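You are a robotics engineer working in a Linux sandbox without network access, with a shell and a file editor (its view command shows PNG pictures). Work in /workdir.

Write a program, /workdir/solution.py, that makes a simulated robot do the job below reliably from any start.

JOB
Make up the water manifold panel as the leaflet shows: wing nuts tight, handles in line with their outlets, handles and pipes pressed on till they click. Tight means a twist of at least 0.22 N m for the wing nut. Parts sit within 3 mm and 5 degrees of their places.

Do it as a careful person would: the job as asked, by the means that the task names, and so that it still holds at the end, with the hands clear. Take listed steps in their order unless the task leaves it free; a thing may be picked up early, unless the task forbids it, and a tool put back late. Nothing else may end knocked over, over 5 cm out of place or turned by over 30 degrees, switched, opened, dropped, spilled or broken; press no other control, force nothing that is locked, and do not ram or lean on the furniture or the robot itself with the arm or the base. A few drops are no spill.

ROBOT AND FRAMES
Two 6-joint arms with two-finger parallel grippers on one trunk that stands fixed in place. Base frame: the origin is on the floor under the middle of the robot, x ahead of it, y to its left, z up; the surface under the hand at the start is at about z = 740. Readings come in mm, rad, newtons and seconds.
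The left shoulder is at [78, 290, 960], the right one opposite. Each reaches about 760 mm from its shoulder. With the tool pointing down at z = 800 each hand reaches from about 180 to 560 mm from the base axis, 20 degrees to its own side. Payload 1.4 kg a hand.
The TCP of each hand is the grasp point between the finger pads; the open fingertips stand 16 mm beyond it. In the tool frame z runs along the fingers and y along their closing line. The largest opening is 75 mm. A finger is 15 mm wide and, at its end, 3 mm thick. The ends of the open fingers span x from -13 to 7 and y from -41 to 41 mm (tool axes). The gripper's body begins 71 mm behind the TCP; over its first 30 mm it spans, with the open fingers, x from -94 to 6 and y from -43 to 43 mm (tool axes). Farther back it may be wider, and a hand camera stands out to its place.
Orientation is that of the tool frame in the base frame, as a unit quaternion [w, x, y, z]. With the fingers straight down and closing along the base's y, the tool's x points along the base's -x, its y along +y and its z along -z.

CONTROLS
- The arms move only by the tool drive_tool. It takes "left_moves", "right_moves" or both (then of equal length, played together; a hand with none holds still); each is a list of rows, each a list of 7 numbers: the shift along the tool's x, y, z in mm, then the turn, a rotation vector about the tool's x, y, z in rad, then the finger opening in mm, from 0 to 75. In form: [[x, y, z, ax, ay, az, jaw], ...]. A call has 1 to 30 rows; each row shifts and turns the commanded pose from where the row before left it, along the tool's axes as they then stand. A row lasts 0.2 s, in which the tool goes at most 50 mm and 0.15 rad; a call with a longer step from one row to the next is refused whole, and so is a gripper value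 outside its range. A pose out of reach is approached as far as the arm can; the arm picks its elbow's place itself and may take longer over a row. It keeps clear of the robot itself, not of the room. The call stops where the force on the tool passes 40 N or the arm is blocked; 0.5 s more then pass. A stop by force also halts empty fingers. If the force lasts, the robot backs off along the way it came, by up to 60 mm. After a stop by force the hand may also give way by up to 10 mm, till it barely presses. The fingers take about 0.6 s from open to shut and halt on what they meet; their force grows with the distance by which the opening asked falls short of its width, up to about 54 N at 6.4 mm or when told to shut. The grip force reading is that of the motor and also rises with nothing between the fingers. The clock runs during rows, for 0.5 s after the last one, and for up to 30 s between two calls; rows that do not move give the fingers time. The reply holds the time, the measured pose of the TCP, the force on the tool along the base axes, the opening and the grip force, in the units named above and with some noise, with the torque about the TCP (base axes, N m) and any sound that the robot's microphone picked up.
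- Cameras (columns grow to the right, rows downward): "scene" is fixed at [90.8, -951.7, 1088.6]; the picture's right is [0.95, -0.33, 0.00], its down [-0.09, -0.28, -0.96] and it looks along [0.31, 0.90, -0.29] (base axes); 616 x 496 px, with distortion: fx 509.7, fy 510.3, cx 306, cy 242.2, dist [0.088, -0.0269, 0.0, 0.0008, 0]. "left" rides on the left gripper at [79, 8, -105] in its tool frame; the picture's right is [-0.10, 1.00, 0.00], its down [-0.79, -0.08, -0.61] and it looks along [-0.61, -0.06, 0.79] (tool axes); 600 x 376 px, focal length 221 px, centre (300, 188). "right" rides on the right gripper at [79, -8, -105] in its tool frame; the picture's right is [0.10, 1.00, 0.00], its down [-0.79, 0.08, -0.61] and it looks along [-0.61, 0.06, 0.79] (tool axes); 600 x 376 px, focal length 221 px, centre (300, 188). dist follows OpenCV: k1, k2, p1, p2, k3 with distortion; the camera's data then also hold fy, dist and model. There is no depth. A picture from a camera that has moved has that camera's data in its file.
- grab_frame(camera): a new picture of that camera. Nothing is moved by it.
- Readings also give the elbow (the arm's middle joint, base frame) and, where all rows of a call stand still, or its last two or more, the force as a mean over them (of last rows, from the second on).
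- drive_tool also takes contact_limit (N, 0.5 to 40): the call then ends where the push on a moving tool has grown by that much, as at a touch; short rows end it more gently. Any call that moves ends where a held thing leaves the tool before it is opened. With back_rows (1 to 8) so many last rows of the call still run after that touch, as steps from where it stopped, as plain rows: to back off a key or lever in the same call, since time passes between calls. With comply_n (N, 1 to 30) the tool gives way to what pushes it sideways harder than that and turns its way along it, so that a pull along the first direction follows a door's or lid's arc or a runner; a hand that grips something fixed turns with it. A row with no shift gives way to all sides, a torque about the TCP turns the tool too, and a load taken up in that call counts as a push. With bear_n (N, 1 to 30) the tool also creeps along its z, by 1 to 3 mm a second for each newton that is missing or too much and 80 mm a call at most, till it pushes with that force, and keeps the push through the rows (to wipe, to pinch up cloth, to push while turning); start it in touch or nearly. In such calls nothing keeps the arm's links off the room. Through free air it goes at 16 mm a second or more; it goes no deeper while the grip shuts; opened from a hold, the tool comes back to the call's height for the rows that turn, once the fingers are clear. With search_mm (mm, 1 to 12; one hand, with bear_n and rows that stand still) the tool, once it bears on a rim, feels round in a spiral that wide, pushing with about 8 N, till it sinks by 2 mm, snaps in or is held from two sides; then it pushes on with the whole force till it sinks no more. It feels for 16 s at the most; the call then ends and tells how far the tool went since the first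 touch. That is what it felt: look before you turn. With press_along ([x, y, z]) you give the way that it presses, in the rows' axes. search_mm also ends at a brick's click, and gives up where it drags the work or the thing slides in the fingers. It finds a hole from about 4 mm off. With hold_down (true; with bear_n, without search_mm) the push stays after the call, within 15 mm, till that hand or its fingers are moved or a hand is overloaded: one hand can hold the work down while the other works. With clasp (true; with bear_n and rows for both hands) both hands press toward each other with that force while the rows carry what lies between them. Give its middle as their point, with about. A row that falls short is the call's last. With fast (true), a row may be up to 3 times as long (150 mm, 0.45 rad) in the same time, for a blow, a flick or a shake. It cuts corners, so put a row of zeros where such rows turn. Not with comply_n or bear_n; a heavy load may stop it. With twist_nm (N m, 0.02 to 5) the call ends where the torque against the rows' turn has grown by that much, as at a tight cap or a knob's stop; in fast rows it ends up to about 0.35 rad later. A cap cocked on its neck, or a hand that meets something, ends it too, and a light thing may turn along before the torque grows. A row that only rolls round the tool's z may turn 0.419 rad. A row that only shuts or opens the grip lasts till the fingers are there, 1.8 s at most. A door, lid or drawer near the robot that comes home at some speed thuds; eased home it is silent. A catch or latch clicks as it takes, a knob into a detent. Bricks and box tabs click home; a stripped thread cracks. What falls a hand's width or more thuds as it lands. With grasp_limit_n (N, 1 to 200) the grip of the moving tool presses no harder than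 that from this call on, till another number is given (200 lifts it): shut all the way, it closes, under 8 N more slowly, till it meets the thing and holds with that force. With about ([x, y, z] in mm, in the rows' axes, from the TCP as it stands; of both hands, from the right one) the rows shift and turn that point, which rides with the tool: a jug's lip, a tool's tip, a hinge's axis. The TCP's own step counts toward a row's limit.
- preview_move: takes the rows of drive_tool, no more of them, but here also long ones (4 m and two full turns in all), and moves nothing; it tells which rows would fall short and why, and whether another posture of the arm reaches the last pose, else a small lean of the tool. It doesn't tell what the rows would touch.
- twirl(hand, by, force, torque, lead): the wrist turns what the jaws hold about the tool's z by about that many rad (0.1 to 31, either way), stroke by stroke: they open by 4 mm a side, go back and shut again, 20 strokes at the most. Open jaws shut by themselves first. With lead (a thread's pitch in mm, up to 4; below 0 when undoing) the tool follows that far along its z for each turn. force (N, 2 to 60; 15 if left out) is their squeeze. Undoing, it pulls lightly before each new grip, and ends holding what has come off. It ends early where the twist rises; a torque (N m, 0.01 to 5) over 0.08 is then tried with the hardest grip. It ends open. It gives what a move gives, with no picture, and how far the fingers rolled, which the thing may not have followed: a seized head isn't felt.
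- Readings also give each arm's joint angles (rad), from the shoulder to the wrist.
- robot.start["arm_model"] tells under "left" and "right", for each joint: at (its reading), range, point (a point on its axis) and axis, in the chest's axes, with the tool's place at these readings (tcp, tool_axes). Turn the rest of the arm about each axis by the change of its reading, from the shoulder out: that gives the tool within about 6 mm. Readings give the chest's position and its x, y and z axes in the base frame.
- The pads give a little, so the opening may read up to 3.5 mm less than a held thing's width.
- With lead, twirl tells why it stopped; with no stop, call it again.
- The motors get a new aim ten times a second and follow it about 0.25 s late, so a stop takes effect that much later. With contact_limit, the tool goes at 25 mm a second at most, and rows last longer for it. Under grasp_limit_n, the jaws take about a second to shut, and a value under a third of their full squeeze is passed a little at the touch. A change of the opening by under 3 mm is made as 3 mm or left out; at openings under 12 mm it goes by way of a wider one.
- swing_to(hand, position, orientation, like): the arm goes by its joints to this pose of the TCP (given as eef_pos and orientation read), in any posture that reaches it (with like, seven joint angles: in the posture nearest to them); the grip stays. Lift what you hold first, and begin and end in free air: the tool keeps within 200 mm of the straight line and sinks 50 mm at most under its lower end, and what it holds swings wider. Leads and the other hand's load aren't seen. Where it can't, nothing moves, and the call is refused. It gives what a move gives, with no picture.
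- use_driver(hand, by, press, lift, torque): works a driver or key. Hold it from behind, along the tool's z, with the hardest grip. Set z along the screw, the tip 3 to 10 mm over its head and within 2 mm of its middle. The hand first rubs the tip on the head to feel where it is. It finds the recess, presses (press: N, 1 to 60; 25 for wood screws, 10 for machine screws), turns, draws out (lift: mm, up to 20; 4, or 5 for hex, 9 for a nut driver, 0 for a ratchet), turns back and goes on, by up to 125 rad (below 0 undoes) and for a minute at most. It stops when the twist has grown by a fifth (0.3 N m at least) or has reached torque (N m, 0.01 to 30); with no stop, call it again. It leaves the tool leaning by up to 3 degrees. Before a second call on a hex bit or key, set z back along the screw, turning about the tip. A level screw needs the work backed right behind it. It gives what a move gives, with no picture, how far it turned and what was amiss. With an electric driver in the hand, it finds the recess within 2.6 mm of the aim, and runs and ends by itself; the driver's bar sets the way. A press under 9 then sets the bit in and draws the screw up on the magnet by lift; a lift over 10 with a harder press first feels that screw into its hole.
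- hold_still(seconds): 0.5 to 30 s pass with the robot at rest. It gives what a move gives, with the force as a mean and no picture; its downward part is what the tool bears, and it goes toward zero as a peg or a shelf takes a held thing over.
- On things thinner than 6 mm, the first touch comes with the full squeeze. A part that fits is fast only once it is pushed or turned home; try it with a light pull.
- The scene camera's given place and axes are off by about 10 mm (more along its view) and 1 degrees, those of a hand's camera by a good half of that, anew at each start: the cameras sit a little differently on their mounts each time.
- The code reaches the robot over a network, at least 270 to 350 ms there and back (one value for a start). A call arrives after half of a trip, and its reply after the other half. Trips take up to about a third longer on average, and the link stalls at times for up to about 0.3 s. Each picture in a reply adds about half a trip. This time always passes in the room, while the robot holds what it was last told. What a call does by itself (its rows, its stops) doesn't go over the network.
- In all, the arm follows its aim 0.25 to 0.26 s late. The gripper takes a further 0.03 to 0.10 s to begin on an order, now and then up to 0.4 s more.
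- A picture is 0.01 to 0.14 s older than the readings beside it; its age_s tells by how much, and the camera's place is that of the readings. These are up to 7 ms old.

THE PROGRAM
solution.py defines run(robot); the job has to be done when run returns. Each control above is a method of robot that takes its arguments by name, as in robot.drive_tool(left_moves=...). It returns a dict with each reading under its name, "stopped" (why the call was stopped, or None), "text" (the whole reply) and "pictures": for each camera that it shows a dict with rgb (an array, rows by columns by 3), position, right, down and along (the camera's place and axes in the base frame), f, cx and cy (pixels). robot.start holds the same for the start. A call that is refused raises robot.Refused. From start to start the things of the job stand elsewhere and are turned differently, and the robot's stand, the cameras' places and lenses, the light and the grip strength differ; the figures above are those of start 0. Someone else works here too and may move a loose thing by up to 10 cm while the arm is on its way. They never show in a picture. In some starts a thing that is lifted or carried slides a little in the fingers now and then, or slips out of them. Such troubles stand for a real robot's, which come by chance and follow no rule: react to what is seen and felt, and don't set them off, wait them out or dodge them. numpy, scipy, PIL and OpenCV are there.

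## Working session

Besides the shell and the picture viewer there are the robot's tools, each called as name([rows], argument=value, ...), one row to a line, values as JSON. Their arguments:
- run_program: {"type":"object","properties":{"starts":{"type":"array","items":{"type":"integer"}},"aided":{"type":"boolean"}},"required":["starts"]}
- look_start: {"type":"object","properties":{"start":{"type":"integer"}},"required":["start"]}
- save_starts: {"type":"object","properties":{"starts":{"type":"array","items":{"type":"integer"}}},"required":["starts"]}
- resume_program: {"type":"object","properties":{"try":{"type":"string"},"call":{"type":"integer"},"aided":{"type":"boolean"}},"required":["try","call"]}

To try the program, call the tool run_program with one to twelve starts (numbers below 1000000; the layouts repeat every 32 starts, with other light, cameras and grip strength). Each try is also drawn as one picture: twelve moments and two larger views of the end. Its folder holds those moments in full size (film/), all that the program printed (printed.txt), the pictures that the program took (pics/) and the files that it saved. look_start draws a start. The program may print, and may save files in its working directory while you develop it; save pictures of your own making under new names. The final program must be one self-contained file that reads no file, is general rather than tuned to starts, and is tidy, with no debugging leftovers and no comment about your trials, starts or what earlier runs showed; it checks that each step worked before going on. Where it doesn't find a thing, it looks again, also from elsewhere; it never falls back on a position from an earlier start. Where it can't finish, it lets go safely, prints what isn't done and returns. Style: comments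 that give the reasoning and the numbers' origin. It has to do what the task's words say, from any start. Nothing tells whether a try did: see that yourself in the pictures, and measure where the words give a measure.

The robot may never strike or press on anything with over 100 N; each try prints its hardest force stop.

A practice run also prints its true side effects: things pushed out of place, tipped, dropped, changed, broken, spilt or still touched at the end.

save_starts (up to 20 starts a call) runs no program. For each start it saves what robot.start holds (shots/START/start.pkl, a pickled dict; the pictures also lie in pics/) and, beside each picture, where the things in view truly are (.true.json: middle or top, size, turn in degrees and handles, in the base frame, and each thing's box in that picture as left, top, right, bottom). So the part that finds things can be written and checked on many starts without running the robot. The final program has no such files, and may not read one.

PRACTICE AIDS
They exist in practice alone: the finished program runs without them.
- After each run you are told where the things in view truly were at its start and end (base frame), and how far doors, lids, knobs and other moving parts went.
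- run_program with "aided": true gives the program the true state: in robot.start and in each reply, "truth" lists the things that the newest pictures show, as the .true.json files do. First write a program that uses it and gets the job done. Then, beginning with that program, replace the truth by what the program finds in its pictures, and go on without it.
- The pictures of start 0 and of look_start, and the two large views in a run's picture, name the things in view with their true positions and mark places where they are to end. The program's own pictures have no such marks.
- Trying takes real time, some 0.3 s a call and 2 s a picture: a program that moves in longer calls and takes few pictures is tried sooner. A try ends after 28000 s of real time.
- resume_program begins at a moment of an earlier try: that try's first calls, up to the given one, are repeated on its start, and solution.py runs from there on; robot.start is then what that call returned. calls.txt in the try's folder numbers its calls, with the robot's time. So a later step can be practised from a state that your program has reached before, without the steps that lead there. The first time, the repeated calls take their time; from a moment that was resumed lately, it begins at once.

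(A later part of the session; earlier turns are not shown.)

run_program(starts=[1021,1022,1000,995,1007,1016,999,992])

```text
start 1021: the program ran to its end; ended at 3547 s after 1579 calls; force stops 0; side effects: none; picture: runs/039_start1021/film.png
truly, at the start (base frame, mm): manifold panel middle [484.0, -45.0, 796.0], turned -89.0 degrees; hot manifold middle [528.0, -268.0, 779.0], turned -179.0 degrees; clamp bar middle [426.0, -376.0, 760.0], turned 1.0 degrees; cold manifold middle [523.0, 178.0, 779.0], turned 1.0 degrees; clamp bar middle [419.0, 284.0, 760.0], turned 1.0 degrees; wing nut middle [331.0, -426.0, 761.0], turned 22.0 degrees; red valve handle middle [326.0, -235.0, 763.0], turned 89.0 degrees; red pipe stub middle [613.0, -389.0, 799.0], turned -89.0 degrees; red valve handle middle [336.0, -295.0, 763.0], turned 26.0 degrees; red pipe stub middle [553.0, -389.0, 799.0], turned -89.0 degrees; red valve handle middle [359.0, -336.0, 763.0], turned -89.0 degrees; red pipe stub middle [493.0, -390.0, 799.0], turned -89.0 degrees; wing nut middle [356.0, 309.0, 764.0], turned -89.0 degrees; blue valve handle middle [289.0, 5.0, 749.0], turned -139.0 degrees; blue pipe stub middle [606.0, 301.0, 799.0], turned -89.0 degrees; blue valve handle middle [684.0, 319.0, 748.0], turned 44.0 degrees
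truly, at the end (base frame, mm): manifold panel middle [485.0, -44.0, 796.0], turned -90.0 degrees; hot manifold middle [551.0, -37.0, 803.0], turned -90.0 degrees; clamp bar middle [485.0, -136.0, 818.0], turned 91.0 degrees; cold manifold middle [420.0, -37.0, 803.0], turned 90.0 degrees; clamp bar middle [484.0, 49.0, 818.0], turned 90.0 degrees; wing nut middle [486.0, -136.0, 834.0], turned 79.0 degrees; red valve handle middle [551.0, 7.0, 820.0], turned 91.0 degrees; red pipe stub middle [592.0, 8.0, 854.0], turned -36.0 degrees; red valve handle middle [552.0, -93.0, 820.0], turned 91.0 degrees; red pipe stub middle [593.0, -42.0, 854.0], turned -17.0 degrees; red valve handle middle [552.0, -43.0, 820.0], turned -90.0 degrees; red pipe stub middle [593.0, -92.0, 854.0], turned -29.0 degrees; wing nut middle [485.0, 48.0, 834.0], turned 9.0 degrees; blue valve handle middle [418.0, -93.0, 820.0], turned 90.0 degrees; blue pipe stub middle [378.0, -93.0, 854.0], turned -13.0 degrees; blue valve handle middle [418.0, -43.0, 820.0], turned -90.0 degrees
Trouble: the wing nut is not where I thought
Trouble: the red pipe lies otherwise than I planned for
The panel is made up.

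start 1022: the program ran to its end; ended at 3203 s after 1460 calls; force stops 0; side effects: none; picture: runs/039_start1022/film.png
truly, at the start (base frame, mm): manifold panel middle [495.0, -100.0, 796.0], turned -89.0 degrees; hot manifold middle [539.0, -322.0, 779.0], turned -179.0 degrees; clamp bar middle [438.0, -431.0, 760.0], turned 1.0 degrees; cold manifold middle [532.0, 124.0, 779.0], turned 1.0 degrees; clamp bar middle [427.0, 229.0, 760.0], turned 1.0 degrees; wing nut middle [348.0, -459.0, 761.0], turned -11.0 degrees; red valve handle middle [518.0, -407.0, 763.0], turned 115.0 degrees; red pipe stub middle [626.0, -443.0, 799.0], turned -89.0 degrees; red valve handle middle [343.0, -371.0, 763.0], turned -152.0 degrees; red pipe stub middle [566.0, -444.0, 799.0], turned -89.0 degrees; red valve handle middle [320.0, -255.0, 748.0], turned 123.0 degrees; red pipe stub middle [506.0, -445.0, 799.0], turned -89.0 degrees; wing nut middle [364.0, 253.0, 764.0], turned -89.0 degrees; blue valve handle middle [317.0, 20.0, 748.0], turned 131.0 degrees; blue pipe stub middle [614.0, 247.0, 799.0], turned -89.0 degrees; blue valve handle middle [378.0, 111.0, 763.0], turned -50.0 degrees
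truly, at the end (base frame, mm): manifold panel middle [496.0, -99.0, 796.0], turned -89.0 degrees; hot manifold middle [562.0, -92.0, 803.0], turned -89.0 degrees; clamp bar middle [497.0, -191.0, 818.0], turned 91.0 degrees; cold manifold middle [430.0, -93.0, 803.0], turned 91.0 degrees; clamp bar middle [494.0, -7.0, 818.0], turned 90.0 degrees; wing nut middle [497.0, -191.0, 834.0], turned 74.0 degrees; red valve handle middle [563.0, -98.0, 820.0], turned 91.0 degrees; red pipe stub middle [603.0, -47.0, 854.0], turned -32.0 degrees; red valve handle middle [564.0, -148.0, 820.0], turned -89.0 degrees; red pipe stub middle [604.0, -97.0, 854.0], turned -41.0 degrees; red valve handle middle [562.0, -48.0, 820.0], turned 91.0 degrees; red pipe stub middle [605.0, -147.0, 854.0], turned -29.0 degrees; wing nut middle [494.0, -7.0, 834.0], turned -174.0 degrees; blue valve handle middle [428.0, -49.0, 820.0], turned 91.0 degrees; blue pipe stub middle [388.0, -150.0, 854.0], turned -148.0 degrees; blue valve handle middle [429.0, -149.0, 820.0], turned -89.0 degrees
Trouble: the blue handle lies otherwise than I planned for
The panel is made up.

start 1000: the program ran to its end; ended at 5866 s after 2605 calls; force stops 0; side effects: none; picture: runs/039_start1000/film.png
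truly, at the start (base frame, mm): manifold panel middle [547.0, -95.0, 796.0], turned -89.0 degrees; hot manifold middle [592.0, -317.0, 779.0], turned -179.0 degrees; clamp bar middle [491.0, -426.0, 760.0], turned 1.0 degrees; cold manifold middle [584.0, 128.0, 779.0], turned 1.0 degrees; clamp bar middle [479.0, 234.0, 760.0], turned 1.0 degrees; wing nut middle [561.0, -402.0, 761.0], turned 171.0 degrees; red valve handle middle [406.0, -319.0, 763.0], turned -78.0 degrees; red pipe stub middle [678.0, -438.0, 799.0], turned -89.0 degrees; red valve handle middle [358.0, -360.0, 748.0], turned 149.0 degrees; red pipe stub middle [618.0, -439.0, 799.0], turned -89.0 degrees; red valve handle middle [357.0, -202.0, 749.0], turned 33.0 degrees; red pipe stub middle [558.0, -440.0, 799.0], turned -89.0 degrees; wing nut middle [416.0, 257.0, 764.0], turned -89.0 degrees; blue valve handle middle [389.0, 31.0, 763.0], turned -172.0 degrees; blue pipe stub middle [666.0, 252.0, 799.0], turned -89.0 degrees; blue valve handle middle [415.0, 137.0, 763.0], turned -89.0 degrees
truly, at the end (base frame, mm): manifold panel middle [553.0, -92.0, 796.0], turned -89.0 degrees; hot manifold middle [618.0, -84.0, 803.0], turned -89.0 degrees; clamp bar middle [554.0, -183.0, 818.0], turned 91.0 degrees; cold manifold middle [488.0, -88.0, 803.0], turned 91.0 degrees; clamp bar middle [552.0, 1.0, 818.0], turned 91.0 degrees; wing nut middle [555.0, -184.0, 834.0], turned 68.0 degrees; red valve handle middle [621.0, -140.0, 820.0], turned -88.0 degrees; red pipe stub middle [679.0, -438.0, 799.0], turned -89.0 degrees; red valve handle middle [374.0, -345.0, 748.0], turned 108.0 degrees; red pipe stub middle [619.0, -439.0, 799.0], turned -89.0 degrees; red valve handle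 middle [620.0, -90.0, 820.0], turned 91.0 degrees; red pipe stub middle [558.0, -441.0, 799.0], turned -92.0 degrees; wing nut middle [551.0, 0.0, 834.0], turned 128.0 degrees; blue valve handle middle [487.0, -144.0, 820.0], turned 91.0 degrees; blue pipe stub middle [667.0, 252.0, 799.0], turned -89.0 degrees; blue valve handle middle [486.0, -44.0, 820.0], turned -89.0 degrees
Trouble: the clamp bar is not right on its seat
Trouble: the clamp bar has turned in the fingers too far to be put in place
Trouble: the clamp bar is not where I thought
Trouble: the clamp bar has turned in the fingers too far to be put in place
Trouble: the clamp bar is not right on its seat
Trouble: the clamp bar is not right on its seat
Trouble: the clamp bar is not right on its seat
Trouble: the clamp bar is not right on its seat
Trouble: the clamp bar is not right on its seat
Trouble: the clamp bar is not right on its seat
Trouble: the clamp bar is not right on its seat
Trouble: the grip on the wing nut reads 8.8 mm
Trouble: the grip on the wing nut reads 34.9 mm
Trouble: the grip on the wing nut reads 35.3 mm
Trouble: the grip on the wing nut reads 35.3 mm
Trouble: the grip on the wing nut reads 20.2 mm
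Trouble: the grip on the wing nut reads 11.6 mm
Trouble: the grip on the wing nut reads 17.9 mm
Trouble: I find no way to grip the red handle and put it in place
Trouble: I find no way to grip the red handle and put it in place
Trouble: I find no way to grip the red handle and put it in place
Trouble: I find no way to grip the red handle and put it in place
Trouble: I do not find a red handle
Trouble: I find no way to grip the red handle and put it in place
Trouble: I find no way to grip the red handle and put it in place
Trouble: I find no way to grip the red handle and put it in place
Trouble: I find no way to grip the red handle and put it in place
Trouble: I do not find a red handle
Trouble: I find no way to grip the red handle and put it in place
Not done: 3 x red pipe not fitted, 3 x blue pipe not fitted, 1 x red handle not fitted

start 995: the program ran to its end; ended at 3200 s after 1443 calls; force stops 0; side effects: none; picture: runs/039_start995/film.png
truly, at the start (base frame, mm): manifold panel middle [393.0, -240.0, 796.0], turned -90.0 degrees; hot manifold middle [434.0, -463.0, 779.0], turned 180.0 degrees; clamp bar middle [331.0, -570.0, 760.0], turned 0.0 degrees; cold manifold middle [434.0, -18.0, 779.0], turned 0.0 degrees; clamp bar middle [332.0, 90.0, 760.0], turned 0.0 degrees; wing nut middle [449.0, -549.0, 761.0], turned -22.0 degrees; red valve handle middle [274.0, -543.0, 763.0], turned 109.0 degrees; red pipe stub middle [518.0, -585.0, 799.0], turned -90.0 degrees; red valve handle middle [283.0, -450.0, 763.0], turned 157.0 degrees; red pipe stub middle [458.0, -585.0, 799.0], turned -90.0 degrees; red valve handle middle [308.0, -649.0, 749.0], turned 101.0 degrees; red pipe stub middle [398.0, -585.0, 799.0],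 turned -90.0 degrees; wing nut middle [266.0, 123.0, 761.0], turned -127.0 degrees; blue valve handle middle [232.0, -264.0, 763.0], turned 41.0 degrees; blue pipe stub middle [519.0, 105.0, 799.0], turned -90.0 degrees; blue valve handle middle [282.0, 5.0, 763.0], turned -162.0 degrees
truly, at the end (base frame, mm): manifold panel middle [394.0, -239.0, 796.0], turned -90.0 degrees; hot manifold middle [460.0, -232.0, 803.0], turned -90.0 degrees; clamp bar middle [394.0, -331.0, 818.0], turned 90.0 degrees; cold manifold middle [328.0, -232.0, 803.0], turned 90.0 degrees; clamp bar middle [394.0, -147.0, 818.0], turned -90.0 degrees; wing nut middle [394.0, -331.0, 834.0], turned 75.0 degrees; red valve handle middle [461.0, -288.0, 820.0], turned 90.0 degrees; red pipe stub middle [502.0, -188.0, 854.0], turned 179.0 degrees; red valve handle middle [461.0, -238.0, 820.0], turned -90.0 degrees; red pipe stub middle [502.0, -288.0, 854.0], turned 92.0 degrees; red valve handle middle [461.0, -188.0, 820.0], turned -90.0 degrees; red pipe stub middle [502.0, -238.0, 854.0], turned 106.0 degrees; wing nut middle [394.0, -147.0, 834.0], turned 12.0 degrees; blue valve handle middle [326.0, -288.0, 820.0], turned 89.0 degrees; blue pipe stub middle [286.0, -237.0, 854.0], turned -150.0 degrees; blue valve handle middle [327.0, -188.0, 820.0], turned 89.0 degrees
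Trouble: the grip on the red handle reads 0.0 mm
Trouble: the blue pipe does not go onto its seat
The panel is made up.

start 1007: the program ran to its end; ended at 3311 s after 1539 calls; force stops 0; side effects: none; picture: runs/039_start1007/film.png
truly, at the start (base frame, mm): manifold panel middle [543.0, -153.0, 796.0], turned -92.0 degrees; hot manifold middle [546.0, -370.0, 779.0], turned -178.0 degrees; clamp bar middle [446.0, -480.0, 760.0], turned 2.0 degrees; cold manifold middle [534.0, 76.0, 779.0], turned 2.0 degrees; clamp bar middle [428.0, 180.0, 760.0], turned 2.0 degrees; wing nut middle [373.0, -432.0, 761.0], turned 7.0 degrees; red valve handle middle [526.0, -455.0, 763.0], turned 80.0 degrees; red pipe stub middle [634.0, -490.0, 799.0], turned -88.0 degrees; red valve handle middle [371.0, -372.0, 763.0], turned 71.0 degrees; red pipe stub middle [574.0, -491.0, 799.0], turned -88.0 degrees; red valve handle middle [550.0, -515.0, 763.0], turned 92.0 degrees; red pipe stub middle [514.0, -493.0, 799.0], turned -88.0 degrees; wing nut middle [357.0, 183.0, 761.0], turned -57.0 degrees; blue valve handle middle [352.0, -122.0, 763.0], turned 130.0 degrees; blue pipe stub middle [615.0, 200.0, 799.0], turned -88.0 degrees; blue valve handle middle [387.0, 67.0, 763.0], turned 6.0 degrees
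truly, at the end (base frame, mm): manifold panel middle [545.0, -151.0, 796.0], turned -92.0 degrees; hot manifold middle [612.0, -147.0, 803.0], turned -92.0 degrees; clamp bar middle [549.0, -58.0, 818.0], turned 89.0 degrees; cold manifold middle [480.0, -142.0, 803.0], turned 88.0 degrees; clamp bar middle [543.0, -243.0, 818.0], turned -92.0 degrees; wing nut middle [542.0, -242.0, 834.0], turned 69.0 degrees; red valve handle middle [614.0, -103.0, 820.0], turned -91.0 degrees; red pipe stub middle [655.0, -105.0, 854.0], turned -43.0 degrees; red valve handle middle [611.0, -203.0, 820.0], turned 88.0 degrees; red pipe stub middle [654.0, -155.0, 854.0], turned -49.0 degrees; red valve handle middle [613.0, -153.0, 820.0], turned -92.0 degrees; red pipe stub middle [652.0, -205.0, 854.0], turned -30.0 degrees; wing nut middle [548.0, -59.0, 834.0], turned -13.0 degrees; blue valve handle middle [477.0, -198.0, 820.0], turned 88.0 degrees; blue pipe stub middle [436.0, -197.0, 854.0], turned -165.0 degrees; blue valve handle middle [481.0, -98.0, 820.0], turned -92.0 degrees
Trouble: the red handle is not where I thought
The panel is made up.

start 1016: the program ran to its end; ended at 3201 s after 1485 calls; force stops 0; side effects: none; picture: runs/039_start1016/film.png
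truly, at the start (base frame, mm): manifold panel middle [540.0, -190.0, 796.0], turned -90.0 degrees; hot manifold middle [581.0, -413.0, 779.0], turned 180.0 degrees; clamp bar middle [387.0, -447.0, 760.0], turned -145.0 degrees; cold manifold middle [581.0, 33.0, 779.0], turned 0.0 degrees; clamp bar middle [478.0, 140.0, 760.0], turned 0.0 degrees; wing nut middle [471.0, -562.0, 761.0], turned -107.0 degrees; red valve handle middle [357.0, -147.0, 749.0], turned 43.0 degrees; red pipe stub middle [665.0, -535.0, 799.0], turned -90.0 degrees; red valve handle middle [361.0, -541.0, 749.0], turned 21.0 degrees; red pipe stub middle [605.0, -535.0, 799.0], turned -90.0 degrees; red valve handle middle [356.0, -288.0, 748.0], turned -48.0 degrees; red pipe stub middle [545.0, -535.0, 799.0], turned -90.0 degrees; wing nut middle [413.0, 140.0, 761.0], turned -7.0 degrees; blue valve handle middle [423.0, 2.0, 763.0], turned -40.0 degrees; blue pipe stub middle [665.0, 155.0, 799.0], turned -90.0 degrees; blue valve handle middle [376.0, -58.0, 763.0], turned 11.0 degrees
truly, at the end (base frame, mm): manifold panel middle [540.0, -190.0, 796.0], turned -90.0 degrees; hot manifold middle [607.0, -184.0, 803.0], turned -90.0 degrees; clamp bar middle [539.0, -282.0, 818.0], turned -90.0 degrees; cold manifold middle [474.0, -184.0, 803.0], turned 89.0 degrees; clamp bar middle [540.0, -98.0, 818.0], turned -90.0 degrees; wing nut middle [540.0, -282.0, 834.0], turned 65.0 degrees; red valve handle middle [608.0, -190.0, 820.0], turned 89.0 degrees; red pipe stub middle [649.0, -140.0, 854.0], turned -42.0 degrees; red valve handle middle [608.0, -240.0, 820.0], turned 89.0 degrees; red pipe stub middle [649.0, -190.0, 854.0], turned -25.0 degrees; red valve handle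 middle [608.0, -140.0, 820.0], turned -90.0 degrees; red pipe stub middle [649.0, -240.0, 854.0], turned -64.0 degrees; wing nut middle [541.0, -98.0, 834.0], turned -14.0 degrees; blue valve handle middle [473.0, -240.0, 820.0], turned -90.0 degrees; blue pipe stub middle [432.0, -239.0, 854.0], turned -151.0 degrees; blue valve handle middle [474.0, -140.0, 820.0], turned -90.0 degrees
Trouble: the clamp bar is not where I thought
The panel is made up.

start 999: the program ran to its end; ended at 4295 s after 1935 calls; force stops 0; side effects: none; picture: runs/039_start999/film.png
truly, at the start (base frame, mm): manifold panel middle [451.0, -210.0, 796.0], turned -88.0 degrees; hot manifold middle [500.0, -431.0, 779.0], turned -178.0 degrees; clamp bar middle [401.0, -542.0, 760.0], turned 2.0 degrees; cold manifold middle [484.0, 14.0, 779.0], turned 2.0 degrees; clamp bar middle [377.0, 118.0, 760.0], turned 2.0 degrees; wing nut middle [290.0, -562.0, 752.0], turned 83.0 degrees; red valve handle middle [302.0, -464.0, 763.0], turned -129.0 degrees; red pipe stub middle [588.0, -550.0, 799.0], turned -88.0 degrees; red valve handle middle [290.0, -294.0, 763.0], turned 102.0 degrees; red pipe stub middle [528.0, -552.0, 799.0], turned -88.0 degrees; red valve handle middle [266.0, -211.0, 748.0], turned 130.0 degrees; red pipe stub middle [468.0, -554.0, 799.0], turned -88.0 degrees; wing nut middle [343.0, 145.0, 761.0], turned -97.0 degrees; blue valve handle middle [262.0, -92.0, 748.0], turned 85.0 degrees; blue pipe stub middle [564.0, 139.0, 799.0], turned -88.0 degrees; blue valve handle middle [257.0, 162.0, 753.0], turned -178.0 degrees
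truly, at the end (base frame, mm): manifold panel middle [451.0, -208.0, 796.0], turned -88.0 degrees; hot manifold middle [517.0, -198.0, 803.0], turned -88.0 degrees; clamp bar middle [454.0, -300.0, 818.0], turned 92.0 degrees; cold manifold middle [385.0, -205.0, 803.0], turned 92.0 degrees; clamp bar middle [449.0, -116.0, 818.0], turned -88.0 degrees; wing nut middle [448.0, -116.0, 834.0], turned 19.0 degrees; red valve handle middle [520.0, -254.0, 820.0], turned -88.0 degrees; red pipe stub middle [559.0, -203.0, 854.0], turned -43.0 degrees; red valve handle middle [518.0, -204.0, 820.0], turned 91.0 degrees; red pipe stub middle [557.0, -153.0, 854.0], turned -46.0 degrees; red valve handle middle [516.0, -154.0, 820.0], turned -88.0 degrees; red pipe stub middle [561.0, -253.0, 854.0], turned 67.0 degrees; wing nut middle [455.0, -300.0, 834.0], turned -76.0 degrees; blue valve handle middle [384.0, -211.0, 820.0], turned -88.0 degrees; blue pipe stub middle [345.0, -262.0, 854.0], turned 55.0 degrees; blue valve handle middle [383.0, -161.0, 820.0], turned -88.0 degrees
Trouble: the clamp bar is not right on its seat
Trouble: the clamp bar is not right on its seat
Trouble: the red pipe does not go onto its seat
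Trouble: the red pipe lies otherwise than I planned for
The panel is made up.

start 992: the program ran to its end; ended at 3361 s after 1554 calls; force stops 0; side effects: none; picture: runs/039_start992/film.png
truly, at the start (base frame, mm): manifold panel middle [440.0, -133.0, 796.0], turned -90.0 degrees; hot manifold middle [482.0, -356.0, 779.0], turned -180.0 degrees; clamp bar middle [379.0, -464.0, 760.0], turned 0.0 degrees; cold manifold middle [480.0, 89.0, 779.0], turned 0.0 degrees; clamp bar middle [377.0, 196.0, 760.0], turned 0.0 degrees; wing nut middle [326.0, -352.0, 761.0], turned 35.0 degrees; red valve handle middle [288.0, -493.0, 763.0], turned -154.0 degrees; red pipe stub middle [566.0, -478.0, 799.0], turned -90.0 degrees; red valve handle middle [236.0, -397.0, 749.0], turned 44.0 degrees; red pipe stub middle [506.0, -478.0, 799.0], turned -90.0 degrees; red valve handle middle [331.0, -436.0, 763.0], turned 102.0 degrees; red pipe stub middle [446.0, -478.0, 799.0], turned -90.0 degrees; wing nut middle [328.0, 210.0, 761.0], turned 30.0 degrees; blue valve handle middle [265.0, -8.0, 748.0], turned 0.0 degrees; blue pipe stub middle [564.0, 212.0, 799.0], turned -90.0 degrees; blue valve handle middle [264.0, 206.0, 748.0], turned 44.0 degrees
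truly, at the end (base frame, mm): manifold panel middle [440.0, -133.0, 796.0], turned -90.0 degrees; hot manifold middle [506.0, -126.0, 803.0], turned -90.0 degrees; clamp bar middle [440.0, -226.0, 818.0], turned 90.0 degrees; cold manifold middle [374.0, -127.0, 803.0], turned 90.0 degrees; clamp bar middle [439.0, -41.0, 818.0], turned 90.0 degrees; wing nut middle [440.0, -225.0, 834.0], turned 23.0 degrees; red valve handle middle [507.0, -182.0, 820.0], turned -90.0 degrees; red pipe stub middle [548.0, -82.0, 854.0], turned -61.0 degrees; red valve handle middle [507.0, -82.0, 820.0], turned 90.0 degrees; red pipe stub middle [548.0, -182.0, 854.0], turned -62.0 degrees; red valve handle middle [507.0, -132.0, 820.0], turned 90.0 degrees; red pipe stub middle [548.0, -132.0, 854.0], turned -29.0 degrees; wing nut middle [439.0, -41.0, 834.0], turned 9.0 degrees; blue valve handle middle [373.0, -183.0, 820.0], turned 90.0 degrees; blue pipe stub middle [332.0, -183.0, 854.0], turned -104.0 degrees; blue valve handle middle [373.0, -83.0, 820.0], turned 90.0 degrees
Trouble: the clamp bar has turned in the fingers too far to be put in place
Trouble: the blue handle lies otherwise than I planned for
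Trouble: the blue handle lies otherwise than I planned for
Trouble: the blue handle lies otherwise than I planned for
Trouble: the blue handle lies otherwise than I planned for
The panel is made up.
```

```bash
cd /workdir; ls; wc -l solution.py src/*.py; ls runs | tail -12; ls runs/039_start1000; cat runs/039_start1000/printed.txt | tail -80
```

```text
D.pkl
__pycache__
bak
exp
par.pkl
pics
runs
shots
solution.py
src
start0
tools
view
  2820 solution.py
   291 src/arm.py
   266 src/find.py
   270 src/hands.py
    24 src/head.py
   377 src/job.py
   102 src/kin.py
   276 src/plan.py
   123 src/shapes.py
   102 src/solid.py
    98 src/space.py
   431 src/work.py
   460 src/world.py
  5640 total
038_start70
038_start72
038_start82
038_start83
039_start1000
039_start1007
039_start1016
039_start1021
039_start1022
039_start992
039_start995
039_start999
calls.txt
film
film.png
pics
printed.txt
solution.py
Trouble: the clamp bar is not right on its seat
Trouble: the clamp bar has turned in the fingers too far to be put in place
Trouble: the clamp bar is not where I thought
Trouble: the clamp bar has turned in the fingers too far to be put in place
Trouble: the clamp bar is not right on its seat
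Trouble: the clamp bar is not right on its seat
Trouble: the clamp bar is not right on its seat
Trouble: the clamp bar is not right on its seat
Trouble: the clamp bar is not right on its seat
Trouble: the clamp bar is not right on its seat
Trouble: the clamp bar is not right on its seat
Trouble: the grip on the wing nut reads 8.8 mm
Trouble: the grip on the wing nut reads 34.9 mm
Trouble: the grip on the wing nut reads 35.3 mm
Trouble: the grip on the wing nut reads 35.3 mm
Trouble: the grip on the wing nut reads 20.2 mm
Trouble: the grip on the wing nut reads 11.6 mm
Trouble: the grip on the wing nut reads 17.9 mm
Trouble: I find no way to grip the red handle and put it in place
Trouble: I find no way to grip the red handle and put it in place
Trouble: I find no way to grip the red handle and put it in place
Trouble: I find no way to grip the red handle and put it in place
Trouble: I do not find a red handle
Trouble: I find no way to grip the red handle and put it in place
Trouble: I find no way to grip the red handle and put it in place
Trouble: I find no way to grip the red handle and put it in place
Trouble: I find no way to grip the red handle and put it in place
Trouble: I do not find a red handle
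Trouble: I find no way to grip the red handle and put it in place
Not done: 3 x red pipe not fitted, 3 x blue pipe not fitted, 1 x red handle not fitted
```

View /workdir/runs/039_start1000/film.png

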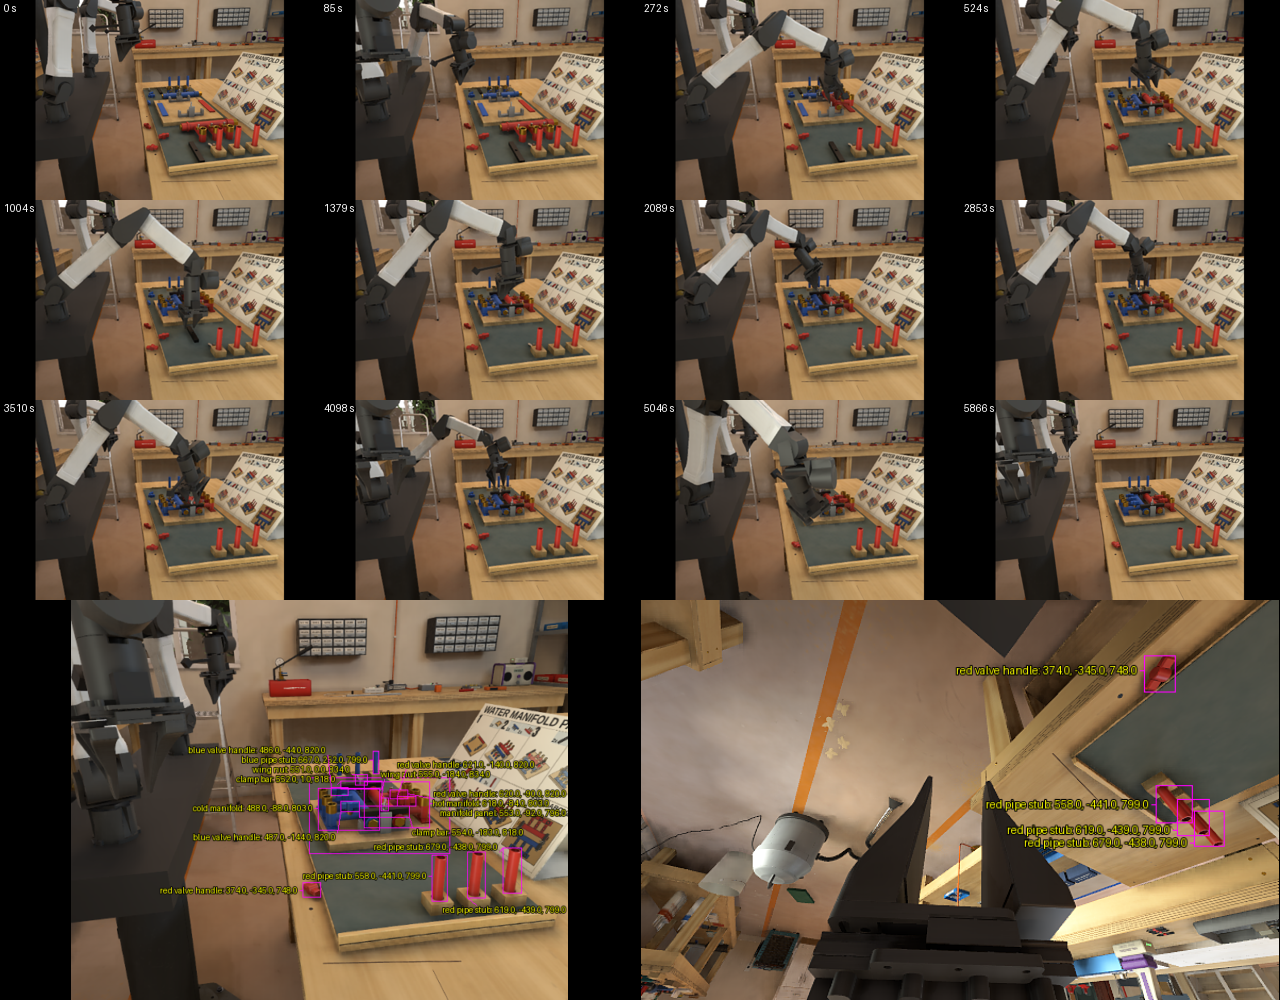

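```bash
cd /workdir; ls runs/039_start1000/pics | wc -l; ls runs/039_start1000/pics | tail -30; wc -l runs/039_start1000/calls.txt; tail -5 runs/039_start1000/calls.txt; ls runs/039_start1000/film; cat src/plan.py
```

```text
890
925_right.json
925_right.png
931_right.json
931_right.png
938_right.json
938_right.png
944_right.json
944_right.png
948_right.json
948_right.png
952_right.json
952_right.png
958_right.json
958_right.png
962_right.json
962_right.png
966_right.json
966_right.png
970_right.json
970_right.png
973_right.json
973_right.png
985_right.json
985_right.png
989_right.json
989_right.png
995_left.json
995_left.png
998_left.json
998_left.png
2605 runs/039_start1000/calls.txt
2601 5854.6 s drive_tool
2602 5855.6 s drive_tool
2603 5856.0 s grab_frame
2604 5862.3 s swing_to
2605 5865.6 s drive_tool
00_0s.png
01_85s.png
02_272s.png
03_524s.png
04_1004s.png
05_1379s.png
06_2089s.png
07_2853s.png
08_3510s.png
09_4098s.png
10_5046s.png
11_5866s.png


# ---------------------------------------------------------------- grips and routes

X, Y, Z = np.eye(3)
NEVER = 1e3   # the cost of what cannot be done


def round_about(axis, first, angles):
    return [spin(axis, a) @ first for a in np.radians(angles)]


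class Kind:
    """A sort of part: its shape, how it can lie, what turns leave it the same, and how it can be held.

    A pinch is a point of the part, the closing lines through it, its width there, how far
    beyond the TCP that point may lie, and a cost that grows as the hold gets less sure.
    grips[i, k] is the tool's pose in the part's axes: the i-th way to hold it, in its k-th like copy.
    least is the share of its edges that a search must match; grey parts match other things more easily.
    A rest is a tilt in degrees at which it lies on a plane; an odd one is a turn that it takes only by a fall."""
    CLEAR = 5   # mm between each open finger and the part

    def __init__(self, name, shape, rests, same, pinches, least=0.35, mass=0.0, topples=False, odd_rests=()):
        self.name, self.shape, self.least, self.mass, self.topples = name, shape, least, mass, topples
        self.small = shape.radius < 30
        self.rests = [self.resting(spin(X, np.radians(tilt))) for tilt in rests]
        self.odd_rests = [self.resting(R) for R in odd_rests]
        self.same = np.array([pose(R, shape.middle * Z - R @ (shape.middle * Z)) for R in same])
        self.pattern = Pattern(shape)
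        grips = []
        for point, lines, width, depths, cost in pinches:
            for y in lines:
                for z in round_about(y, unit(np.cross(y, np.cross(y, Z)) if abs(y[2]) < 0.9 else X), range(0, 360, 10)):
                    R = np.array([np.cross(y, z), y, z]).T
                    # The pad's middle lies 2 mm to the fingers' wide side; near their tips it holds less well.
                    grips += [(pose(R, point - R @ [-2 + max(d - 10, 0) / 2, 0, d]), width, d,
                               cost + max(d - 6, 0) ** 2 / 40) for d in depths]
        T, width, depth, cost = map(np.array, zip(*grips))
        fits = shape.depth(carry(T, skin(width)), 1).max(1) < 0.8
        for way in (0, 8, 16, 28):
            fits[fits] = shape.depth(carry(backed(T[fits], way), skin(width[fits] + 2 * self.CLEAR)), 3).max(1) < -2
        self.grips, self.width, self.depth, self.cost = self.same @ T[fits, None], width[fits], depth[fits], cost[fits]
        self.opening, self.by_tips = self.width + 2 * self.CLEAR, self.small & (self.width > 30)

    def risk(self, way, lying, T, exposed=False):
        """What it costs more to pinch a part by its tips: near the bench's edge, or where it lies on its side.

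        There it may roll on its hub, though seldom under a hand that leans less than 30 degrees."""
        rolls = 25 * (lean_of(T) - 0.52).clip(0) * (abs(lying[..., 2, 2]) < 0.7)
        return self.by_tips[way] * (rolls + exposed * (3 + 10 * lean_of(T) + 3 * self.cost[way]))

    def suits(self, way, opening):
        """Whether the opening reads as it should: the pads give by up to 3.5 mm, and askew tips add up to 3."""
        return -4 < opening - self.width[way] < 0.5 + 1.5 * self.by_tips[way]

    def distrust(self, way):
        """A grip has failed: from now on it and those like it cost more."""
        alike = (self.grips[:, :, :3, 2] @ self.grips[way, 0, :3, 2] > 0.9).any(1)
        self.cost += 2 * (alike & (self.width == self.width[way]) & (self.depth >= self.depth[way]))

    def resting(self, R):
        """The pose in which the part, turned so, touches a plane with its middle over the origin."""
        return pose(R, np.r_[-(R @ self.shape.middle)[:2], -(self.shape.corners @ R[2]).min()])


def manifold_kind(colour):
    side = 1 if colour == RED else -1
    # The middle branch lies under the centre of mass; the body offers room between the branches.
    pinches = [(np.array([side * x, 0, 0]), round_about(X, k * Y, range(-30, 31, 10)), 20.3, (8,), 0)
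               for x in (33, 41) for k in (1, -1)]
    pinches += [(np.array([0, y, 0]), round_about(Y, k * X, range(-30, 31, 10)), 30.4, (8,), 0.6)
                for y in (25, -25) for k in (1, -1)]
    name = 'hot manifold' if colour == RED else 'cold manifold'
    return Kind(name, manifold_shape(colour), (0,), [np.eye(3)], pinches, 0.4, mass=0.3)


def bar_kind():
    pinches = [(np.array([x, 0, z]), [Y], 16, depths, abs(x) / 60 + cost)
               for x in (-45, -36, -26, 0, 26, 36, 45) for z in (3.5, 8.5)
               for depths, cost in (((8, 11), 0), ((12.5,), 3))]
    pinches += [(np.array([x, 0, 6]), [Z], 12, (8, 11, 12.5), abs(x) / 60) for x in (-42, -24, 0, 24, 42)]
    same = [spin(Z, a) @ spin(X, b) for a in (0, np.pi) for b in (0, np.pi)]
    return Kind('clamp bar', bar_shape(), (0, 90), same, pinches, 0.48, topples=True)


def nut_kind():
    # The wings' tips slope, so the very ends of the fingers are good for turning it but hardly for lifting it.
    pinches = [(np.array([0, 0, 6.5]), [Y], 14.8, (8, 11), 0), (np.array([0, 0, 13.5]), [X], 37.6, (8, 10.5), 0.3),
               (np.array([0, 0, 14.5]), [X], 37.6, (12.5,), 7), (np.array([0, 0, 5.5]), [Z, -Z], 13, (13.5,), 0)]
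    return Kind('wing nut', nut_shape(), (0, 90, 180), [np.eye(3), spin(Z, np.pi)], pinches, 0.5,
                odd_rests=[spin(X, np.radians(121))])


def handle_kind(colour):
    pinches = [(np.array([0, 0, 10]), [Y], 16, (7, 10, 12), 0), (np.array([0, 0, 10]), [X], 40, (7, 10, 12), 0.1),
               (np.array([0, 0, 8.5]), [Z, -Z], 18.4, (10,), 0.1)]
    return Kind('red handle' if colour == RED else 'blue handle', handle_shape(colour), (0, 87, 180),
                [np.eye(3), spin(Z, np.pi)], pinches, odd_rests=[spin(Y, np.pi / 2)])


def pipe_kind(colour):
    pinches = [(np.array([0, 0, 72]), [X], 16, (0, 9), 0)]
    same = [spin(Z, a) @ spin(X, b) for a in np.radians(range(0, 360, 15)) for b in (0, np.pi)]
    return Kind('red pipe' if colour == RED else 'blue pipe', pipe_shape(colour), (0, 90), same, pinches, 0.42)


def lean_of(T):
    return np.arccos(np.clip(-T[..., 2, 2], -1, 1))


def pose_costs(arm, relief, T, opening, rise):
    """What it costs to have the open hand at each of these poses, and to get to and from them."""
    shape, opening, T = T.shape[:-2], np.broadcast_to(opening, T.shape[:-2]).ravel(), T.reshape(-1, 4, 4)
    lean, cost = lean_of(T), np.full(len(T), 2 * NEVER)
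    # The gripper's body meets the bench at a lean of about 55 degrees; only higher up can it lean more.
    ok = np.nonzero(lean < np.minimum(0.95 + (T[:, 2, 3] - BOARD_Z).clip(0) / 150, 1.5))[0]
    room, slack = np.full((2, len(T)), 9.)
    for way in (lambda T: T, lambda T: backed(T, 35), lambda T: moved(T, rise * UP)):
        room[ok] = np.minimum(room[ok], arm.reaches(way(T[ok]), relief))
        ok = ok[room[ok] > 0.04]
    for way in (0, 14, 35):
        slack[ok] = np.minimum(slack[ok], relief.slack(backed(T[ok], way), opening[ok]))
        cost[ok] = NEVER + 0.55 - slack[ok]   # tells a search how near it has come
        ok = ok[slack[ok] > 0.55]
    blind = relief.hides((backed(T[ok], 15) @ arm.lens)[:, :3, 3], T[ok, :3, 3], 45, 2)
    # A closing line that slopes shoves the part with its lower finger.
    cost[ok] = (lean[ok] / 0.6) ** 2 + 1.2 / slack[ok] ** 2 + 0.08 / room[ok] + 3 * T[ok, 2, 1] ** 2 + 2 * blind
    return cost.reshape(shape)


def picks(arm, relief, bare, part):
    """For each way to hold the part: the cost and the pose of the best pick where it lies.

    bare is the relief without the part: on it, the jaws must be free to shut. In a tight place
    the hand may stand somewhat askew or aside, as the shutting jaws square the part."""
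    kind = part.kind
    way, copy = np.nonzero(arm.room(part.T @ kind.grips) > -0.3)
    way, copy = (index[lean_of(part.T @ kind.grips[way, copy]) < 1.6] for index in (way, copy))
    small = min(25 / kind.shape.radius, 1)
    # The usual turns, shifts and gap beside each finger. Met askew at its tips, a part would spin out.
    usuals = np.where(kind.by_tips[:, None], [0.06, 0.07, 0.06, 1.5, 3, 1, 4], [0.22, 0.07, 0.3 * small, 4, 3, 3, 4])
    off, tried = np.zeros((len(way), 7)), []
    for turn in range(12):
        pinch = pose(None, [-2, 0, 10])
        T = part.T @ kind.grips[way, copy] @ pinch @ poses(rot(off[:, :3]), off[:, 3:6]) @ inv(pinch)
        opening = np.minimum(kind.width[way] + 2 * (kind.CLEAR + off[:, 6]), 75)
        cost = pose_costs(arm, relief, T, opening, 30) + ((off / usuals[way]) ** 2).sum(1)
        for share in (0, 0.5):
            ok = np.nonzero(cost < NEVER)[0]
            cost[ok] += NEVER * (bare.slack(T[ok], kind.width[way[ok]] * (1 - share) + opening[ok] * share) < 0.2)
        tried.append((way, cost, T))
        least = cost.min(initial=3 * NEVER)
        good = turn == 0 and least < 2 or turn >= 3 and least <= 6
        hopeless = not len(way) or turn >= 3 and least >= NEVER + 15
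        if good or hopeless:
            break
        parents = np.repeat(np.argsort(cost)[:250], 14)
        way, copy, usual = way[parents], copy[parents], usuals[way[parents]]
        off = off[parents] + DICE.normal(size=(len(way), 7)) * usual * max(0.7 ** (turn + 1), 0.3)
        off = off.clip(-1.8 * usual, 1.8 * usual)
        off[:, 5] = np.maximum(off[:, 5], np.minimum(kind.depth[way] - 13, 0))   # the pads must still cover it
    way, cost, T = map(np.concatenate, zip(*tried))
    cost += kind.risk(way, part.T, T, part.exposed)
    best = [(2 * NEVER, None)] * len(kind.grips)
    for i in np.argsort(-cost):
        best[way[i]] = cost[i], T[i]
    return best


def eased(places, grips, kind):
    """The poses in which to let a part go so that it settles at these places.

    A small part rights itself from about 40 degrees, so up to 18 of a strong lean are saved.
    A bar that was taken up on its edge is let go 43 degrees from flat; it falls flat from 53."""
    T = places @ grips
    axis, tilt = unit(np.cross(UP, T[..., :3, 2]) + 1e-9), (lean_of(T) - 0.45).clip(0, 0.31) * kind.small
    if kind.topples:
        axis = places[..., :3, 0] * np.sign((places[..., :3, 0] * axis).sum(-1, keepdims=True))
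        tilt = 0.75 * (abs(T[..., 2, 1] * places[..., 2, 2]) > 0.9)
    R = rot((axis * tilt[..., None]).reshape(-1, 3)).reshape(T.shape[:-2] + (3, 3))
    middle = carry(places, kind.shape.middle[None])[..., 0, :]
    return poses(R, middle - np.einsum('...ij,...j->...i', R, middle) + (0.5 + 10 * tilt[..., None]) * UP) @ places


def shoves(arm, relief, bare):
    """The cost, first pose and shift of the best push of the shut fingers that takes a cornered part into the open.

    The part is what the relief has more than the bare one. It should go straight, or 2 mm aside along a wall."""
    own = (relief.height > bare.height).astype('u1')
    floor = np.median(bare.height[own > 0])
    free = cv2.distanceTransform((abs(bare.height - floor) < 3).astype('u1'), cv2.DIST_L2, 3).ravel().clip(0, 25)
    walls = cv2.erode(bare.height, np.ones((5, 5))).ravel() > floor + 3
    rim = max(cv2.findContours(own, cv2.RETR_EXTERNAL, cv2.CHAIN_APPROX_NONE)[0], key=len)[:, 0, ::-1]
    dx, dy = (slope[tuple(rim.T)] for slope in np.gradient(cv2.GaussianBlur(own.astype('f4'), (0, 0), 2)))
    rim = rim + relief.CORNER

    def rate(place, slant, back, length, *attitude):
        k = (place * (len(rim) - 1)).astype(int)
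        way = spin(UP, np.arctan2(dy, dx)[k] + slant)[..., 0]
        shares = np.linspace(0, 1, 7)
        gone = rim[::len(rim) // 40 + 1] + shares[:, None, None, None] * (way[:, :2] * length[:, None])[:, None]
        blocked, room = walls[bare.cells(gone)].sum(2), free[bare.cells(gone[::6])]
        far = np.linalg.norm(gone[::6].mean(2) - arm.chain.point[0, :2], axis=2)
        # About 360 mm out the hand can lean every way; from 540 on it has to lean so far that little is left to choose.
        before, after = room.min(2) + room.mean(2) - ((far - 360) / 35) ** 2 - ((far - 540).clip(0) / 12) ** 2
        tip, shift, R = np.c_[rim[k], 0 * k] - way * back[:, None], way * (back + length)[:, None], tool(*attitude)
        tip[:, 2] = bare.top(tip + shares[:, None, None] * shift, 2).max(0) + 3.5
        T = poses(R, tip - R @ [1, 0, FINGER[0, 0]])
        too_high = tip[:, 2] > relief.top(rim[k], 3) - 4
        cost = 3 * NEVER * ((blocked > blocked[0]).any(0) | (after < before + 3) | too_high)
        for share in shares:
            ok = np.nonzero(cost < 2 * NEVER)[0]
            here = pose_costs(arm, bare if share else relief, moved(T[ok], share * shift[ok]), 0, 30)
            cost[ok] = np.maximum(cost[ok], here)
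        return cost + (3 * slant ** 2 + back / 8 + length / 30 - (after - before) / 3) * (cost < NEVER), T, shift

    # The rubber tips hold on a face while they push within about 35 degrees of square to it.
    low, high = np.array([(0, 1), (-0.6, 0.6), (5, 28), (12, 70), (-4, 4), (0, 0.95), (-4, 4)]).T
    trials = DICE.uniform(low, high, (20000, 7))
    for size in 0.4, 0.25, 0.15, 0.1, 0.06, 0.04, 0.02, 0.01:   # a young trial differs from its parent in some respects
        best = trials[np.argsort(rate(*trials.T)[0])[:120]]
        steps = DICE.normal(size=(2400, 7)) * (DICE.random((2400, 7)) < 0.4) * size * (high - low)
        trials = np.vstack([best, (np.repeat(best, 20, 0) + steps).clip(low, high)])
    return min(zip(*rate(*trials.T)), key=lambda shove: shove[0])


class Route:
    """The cheapest way of a part to one of its goals, set down and gripped anew as often as needed."""

    def __init__(self, part, picks, reliefs, goals, goal_costs, stops):
        kind, self.part, self.picks, self.reliefs = part.kind, part, picks, reliefs
        self.toll = 4 + 2 * max(part.stops - 2, 0)   # what a stop costs; it grows, so that no part goes in circles
        self.places = {arm: np.broadcast_to(goals[:, None, None], (len(goals),) + kind.grips.shape) for arm in reliefs}
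        self.then = {arm: goal_costs(arm, reliefs[arm], goals[:, None, None] @ kind.grips, kind.opening[:, None])
                     for arm in reliefs}
        self.goals = len(goals)
        self._choose()
        if self.cost > 2 * self.toll and len(stops):
            self._add_stops(stops[:, None, None])
            self._choose()

    def _costs(self, arm, T):
        return pose_costs(arm, self.reliefs[arm], T, self.part.kind.opening[:, None], 30)

    def _add_stops(self, stops):
        kind, arms = self.part.kind, list(self.reliefs)
        drops = eased(stops, kind.grips, kind)
        risk = kind.risk(np.arange(len(kind.grips))[:, None], stops, stops @ kind.grips)
        up = np.array([(self._costs(arm, stops @ kind.grips) + risk).min(2) + kind.cost for arm in arms])
        down = np.array([self._costs(arm, drops @ kind.grips) + self.toll for arm in arms])
        onward = np.array([self.then[arm].min((0, 2)) for arm in arms])
        for _ in range(4):
            value = (up + onward[:, None]).min((0, 2))
            onward = np.minimum(onward, (down.min(3) + value[:, None]).min(1))
        self.stops = stops[:, 0, 0]
        for arm, costs in zip(arms, down):
            self.places[arm] = np.concatenate([self.places[arm], drops])
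            self.then[arm] = np.concatenate([self.then[arm], costs + value[:, None, None]])

    def _choose(self):
        kind = self.part.kind
        totals = {arm: [pick[0] for pick in self.picks[arm]] + kind.cost + self.then[arm].min((0, 2))
                  for arm in self.reliefs}
        self.arm = arm = min(totals, key=lambda arm: totals[arm].min())
        self.way, self.cost = totals[arm].argmin(), totals[arm].min()
        then = self.then[arm][:, self.way]
        place, copy = np.unravel_index(then.argmin(), then.shape)
        if self.cost >= NEVER:
            return
        self.pick = inv(self.part.T) @ self.picks[arm][self.way][1]
        # Of the like copies of the grip, one is the pick's as the part lies, and one suits the next place.
        self.grip = min(kind.grips[self.way], key=lambda G: np.dot(apart(G, self.pick), (1, 100)))
        self.hold = kind.grips[self.way, copy]
        self.goal = place if place < self.goals else None
        self.target = self.places[arm][place, self.way, copy]
        self.settled = self.target if place < self.goals else self.stops[place - self.goals]
```

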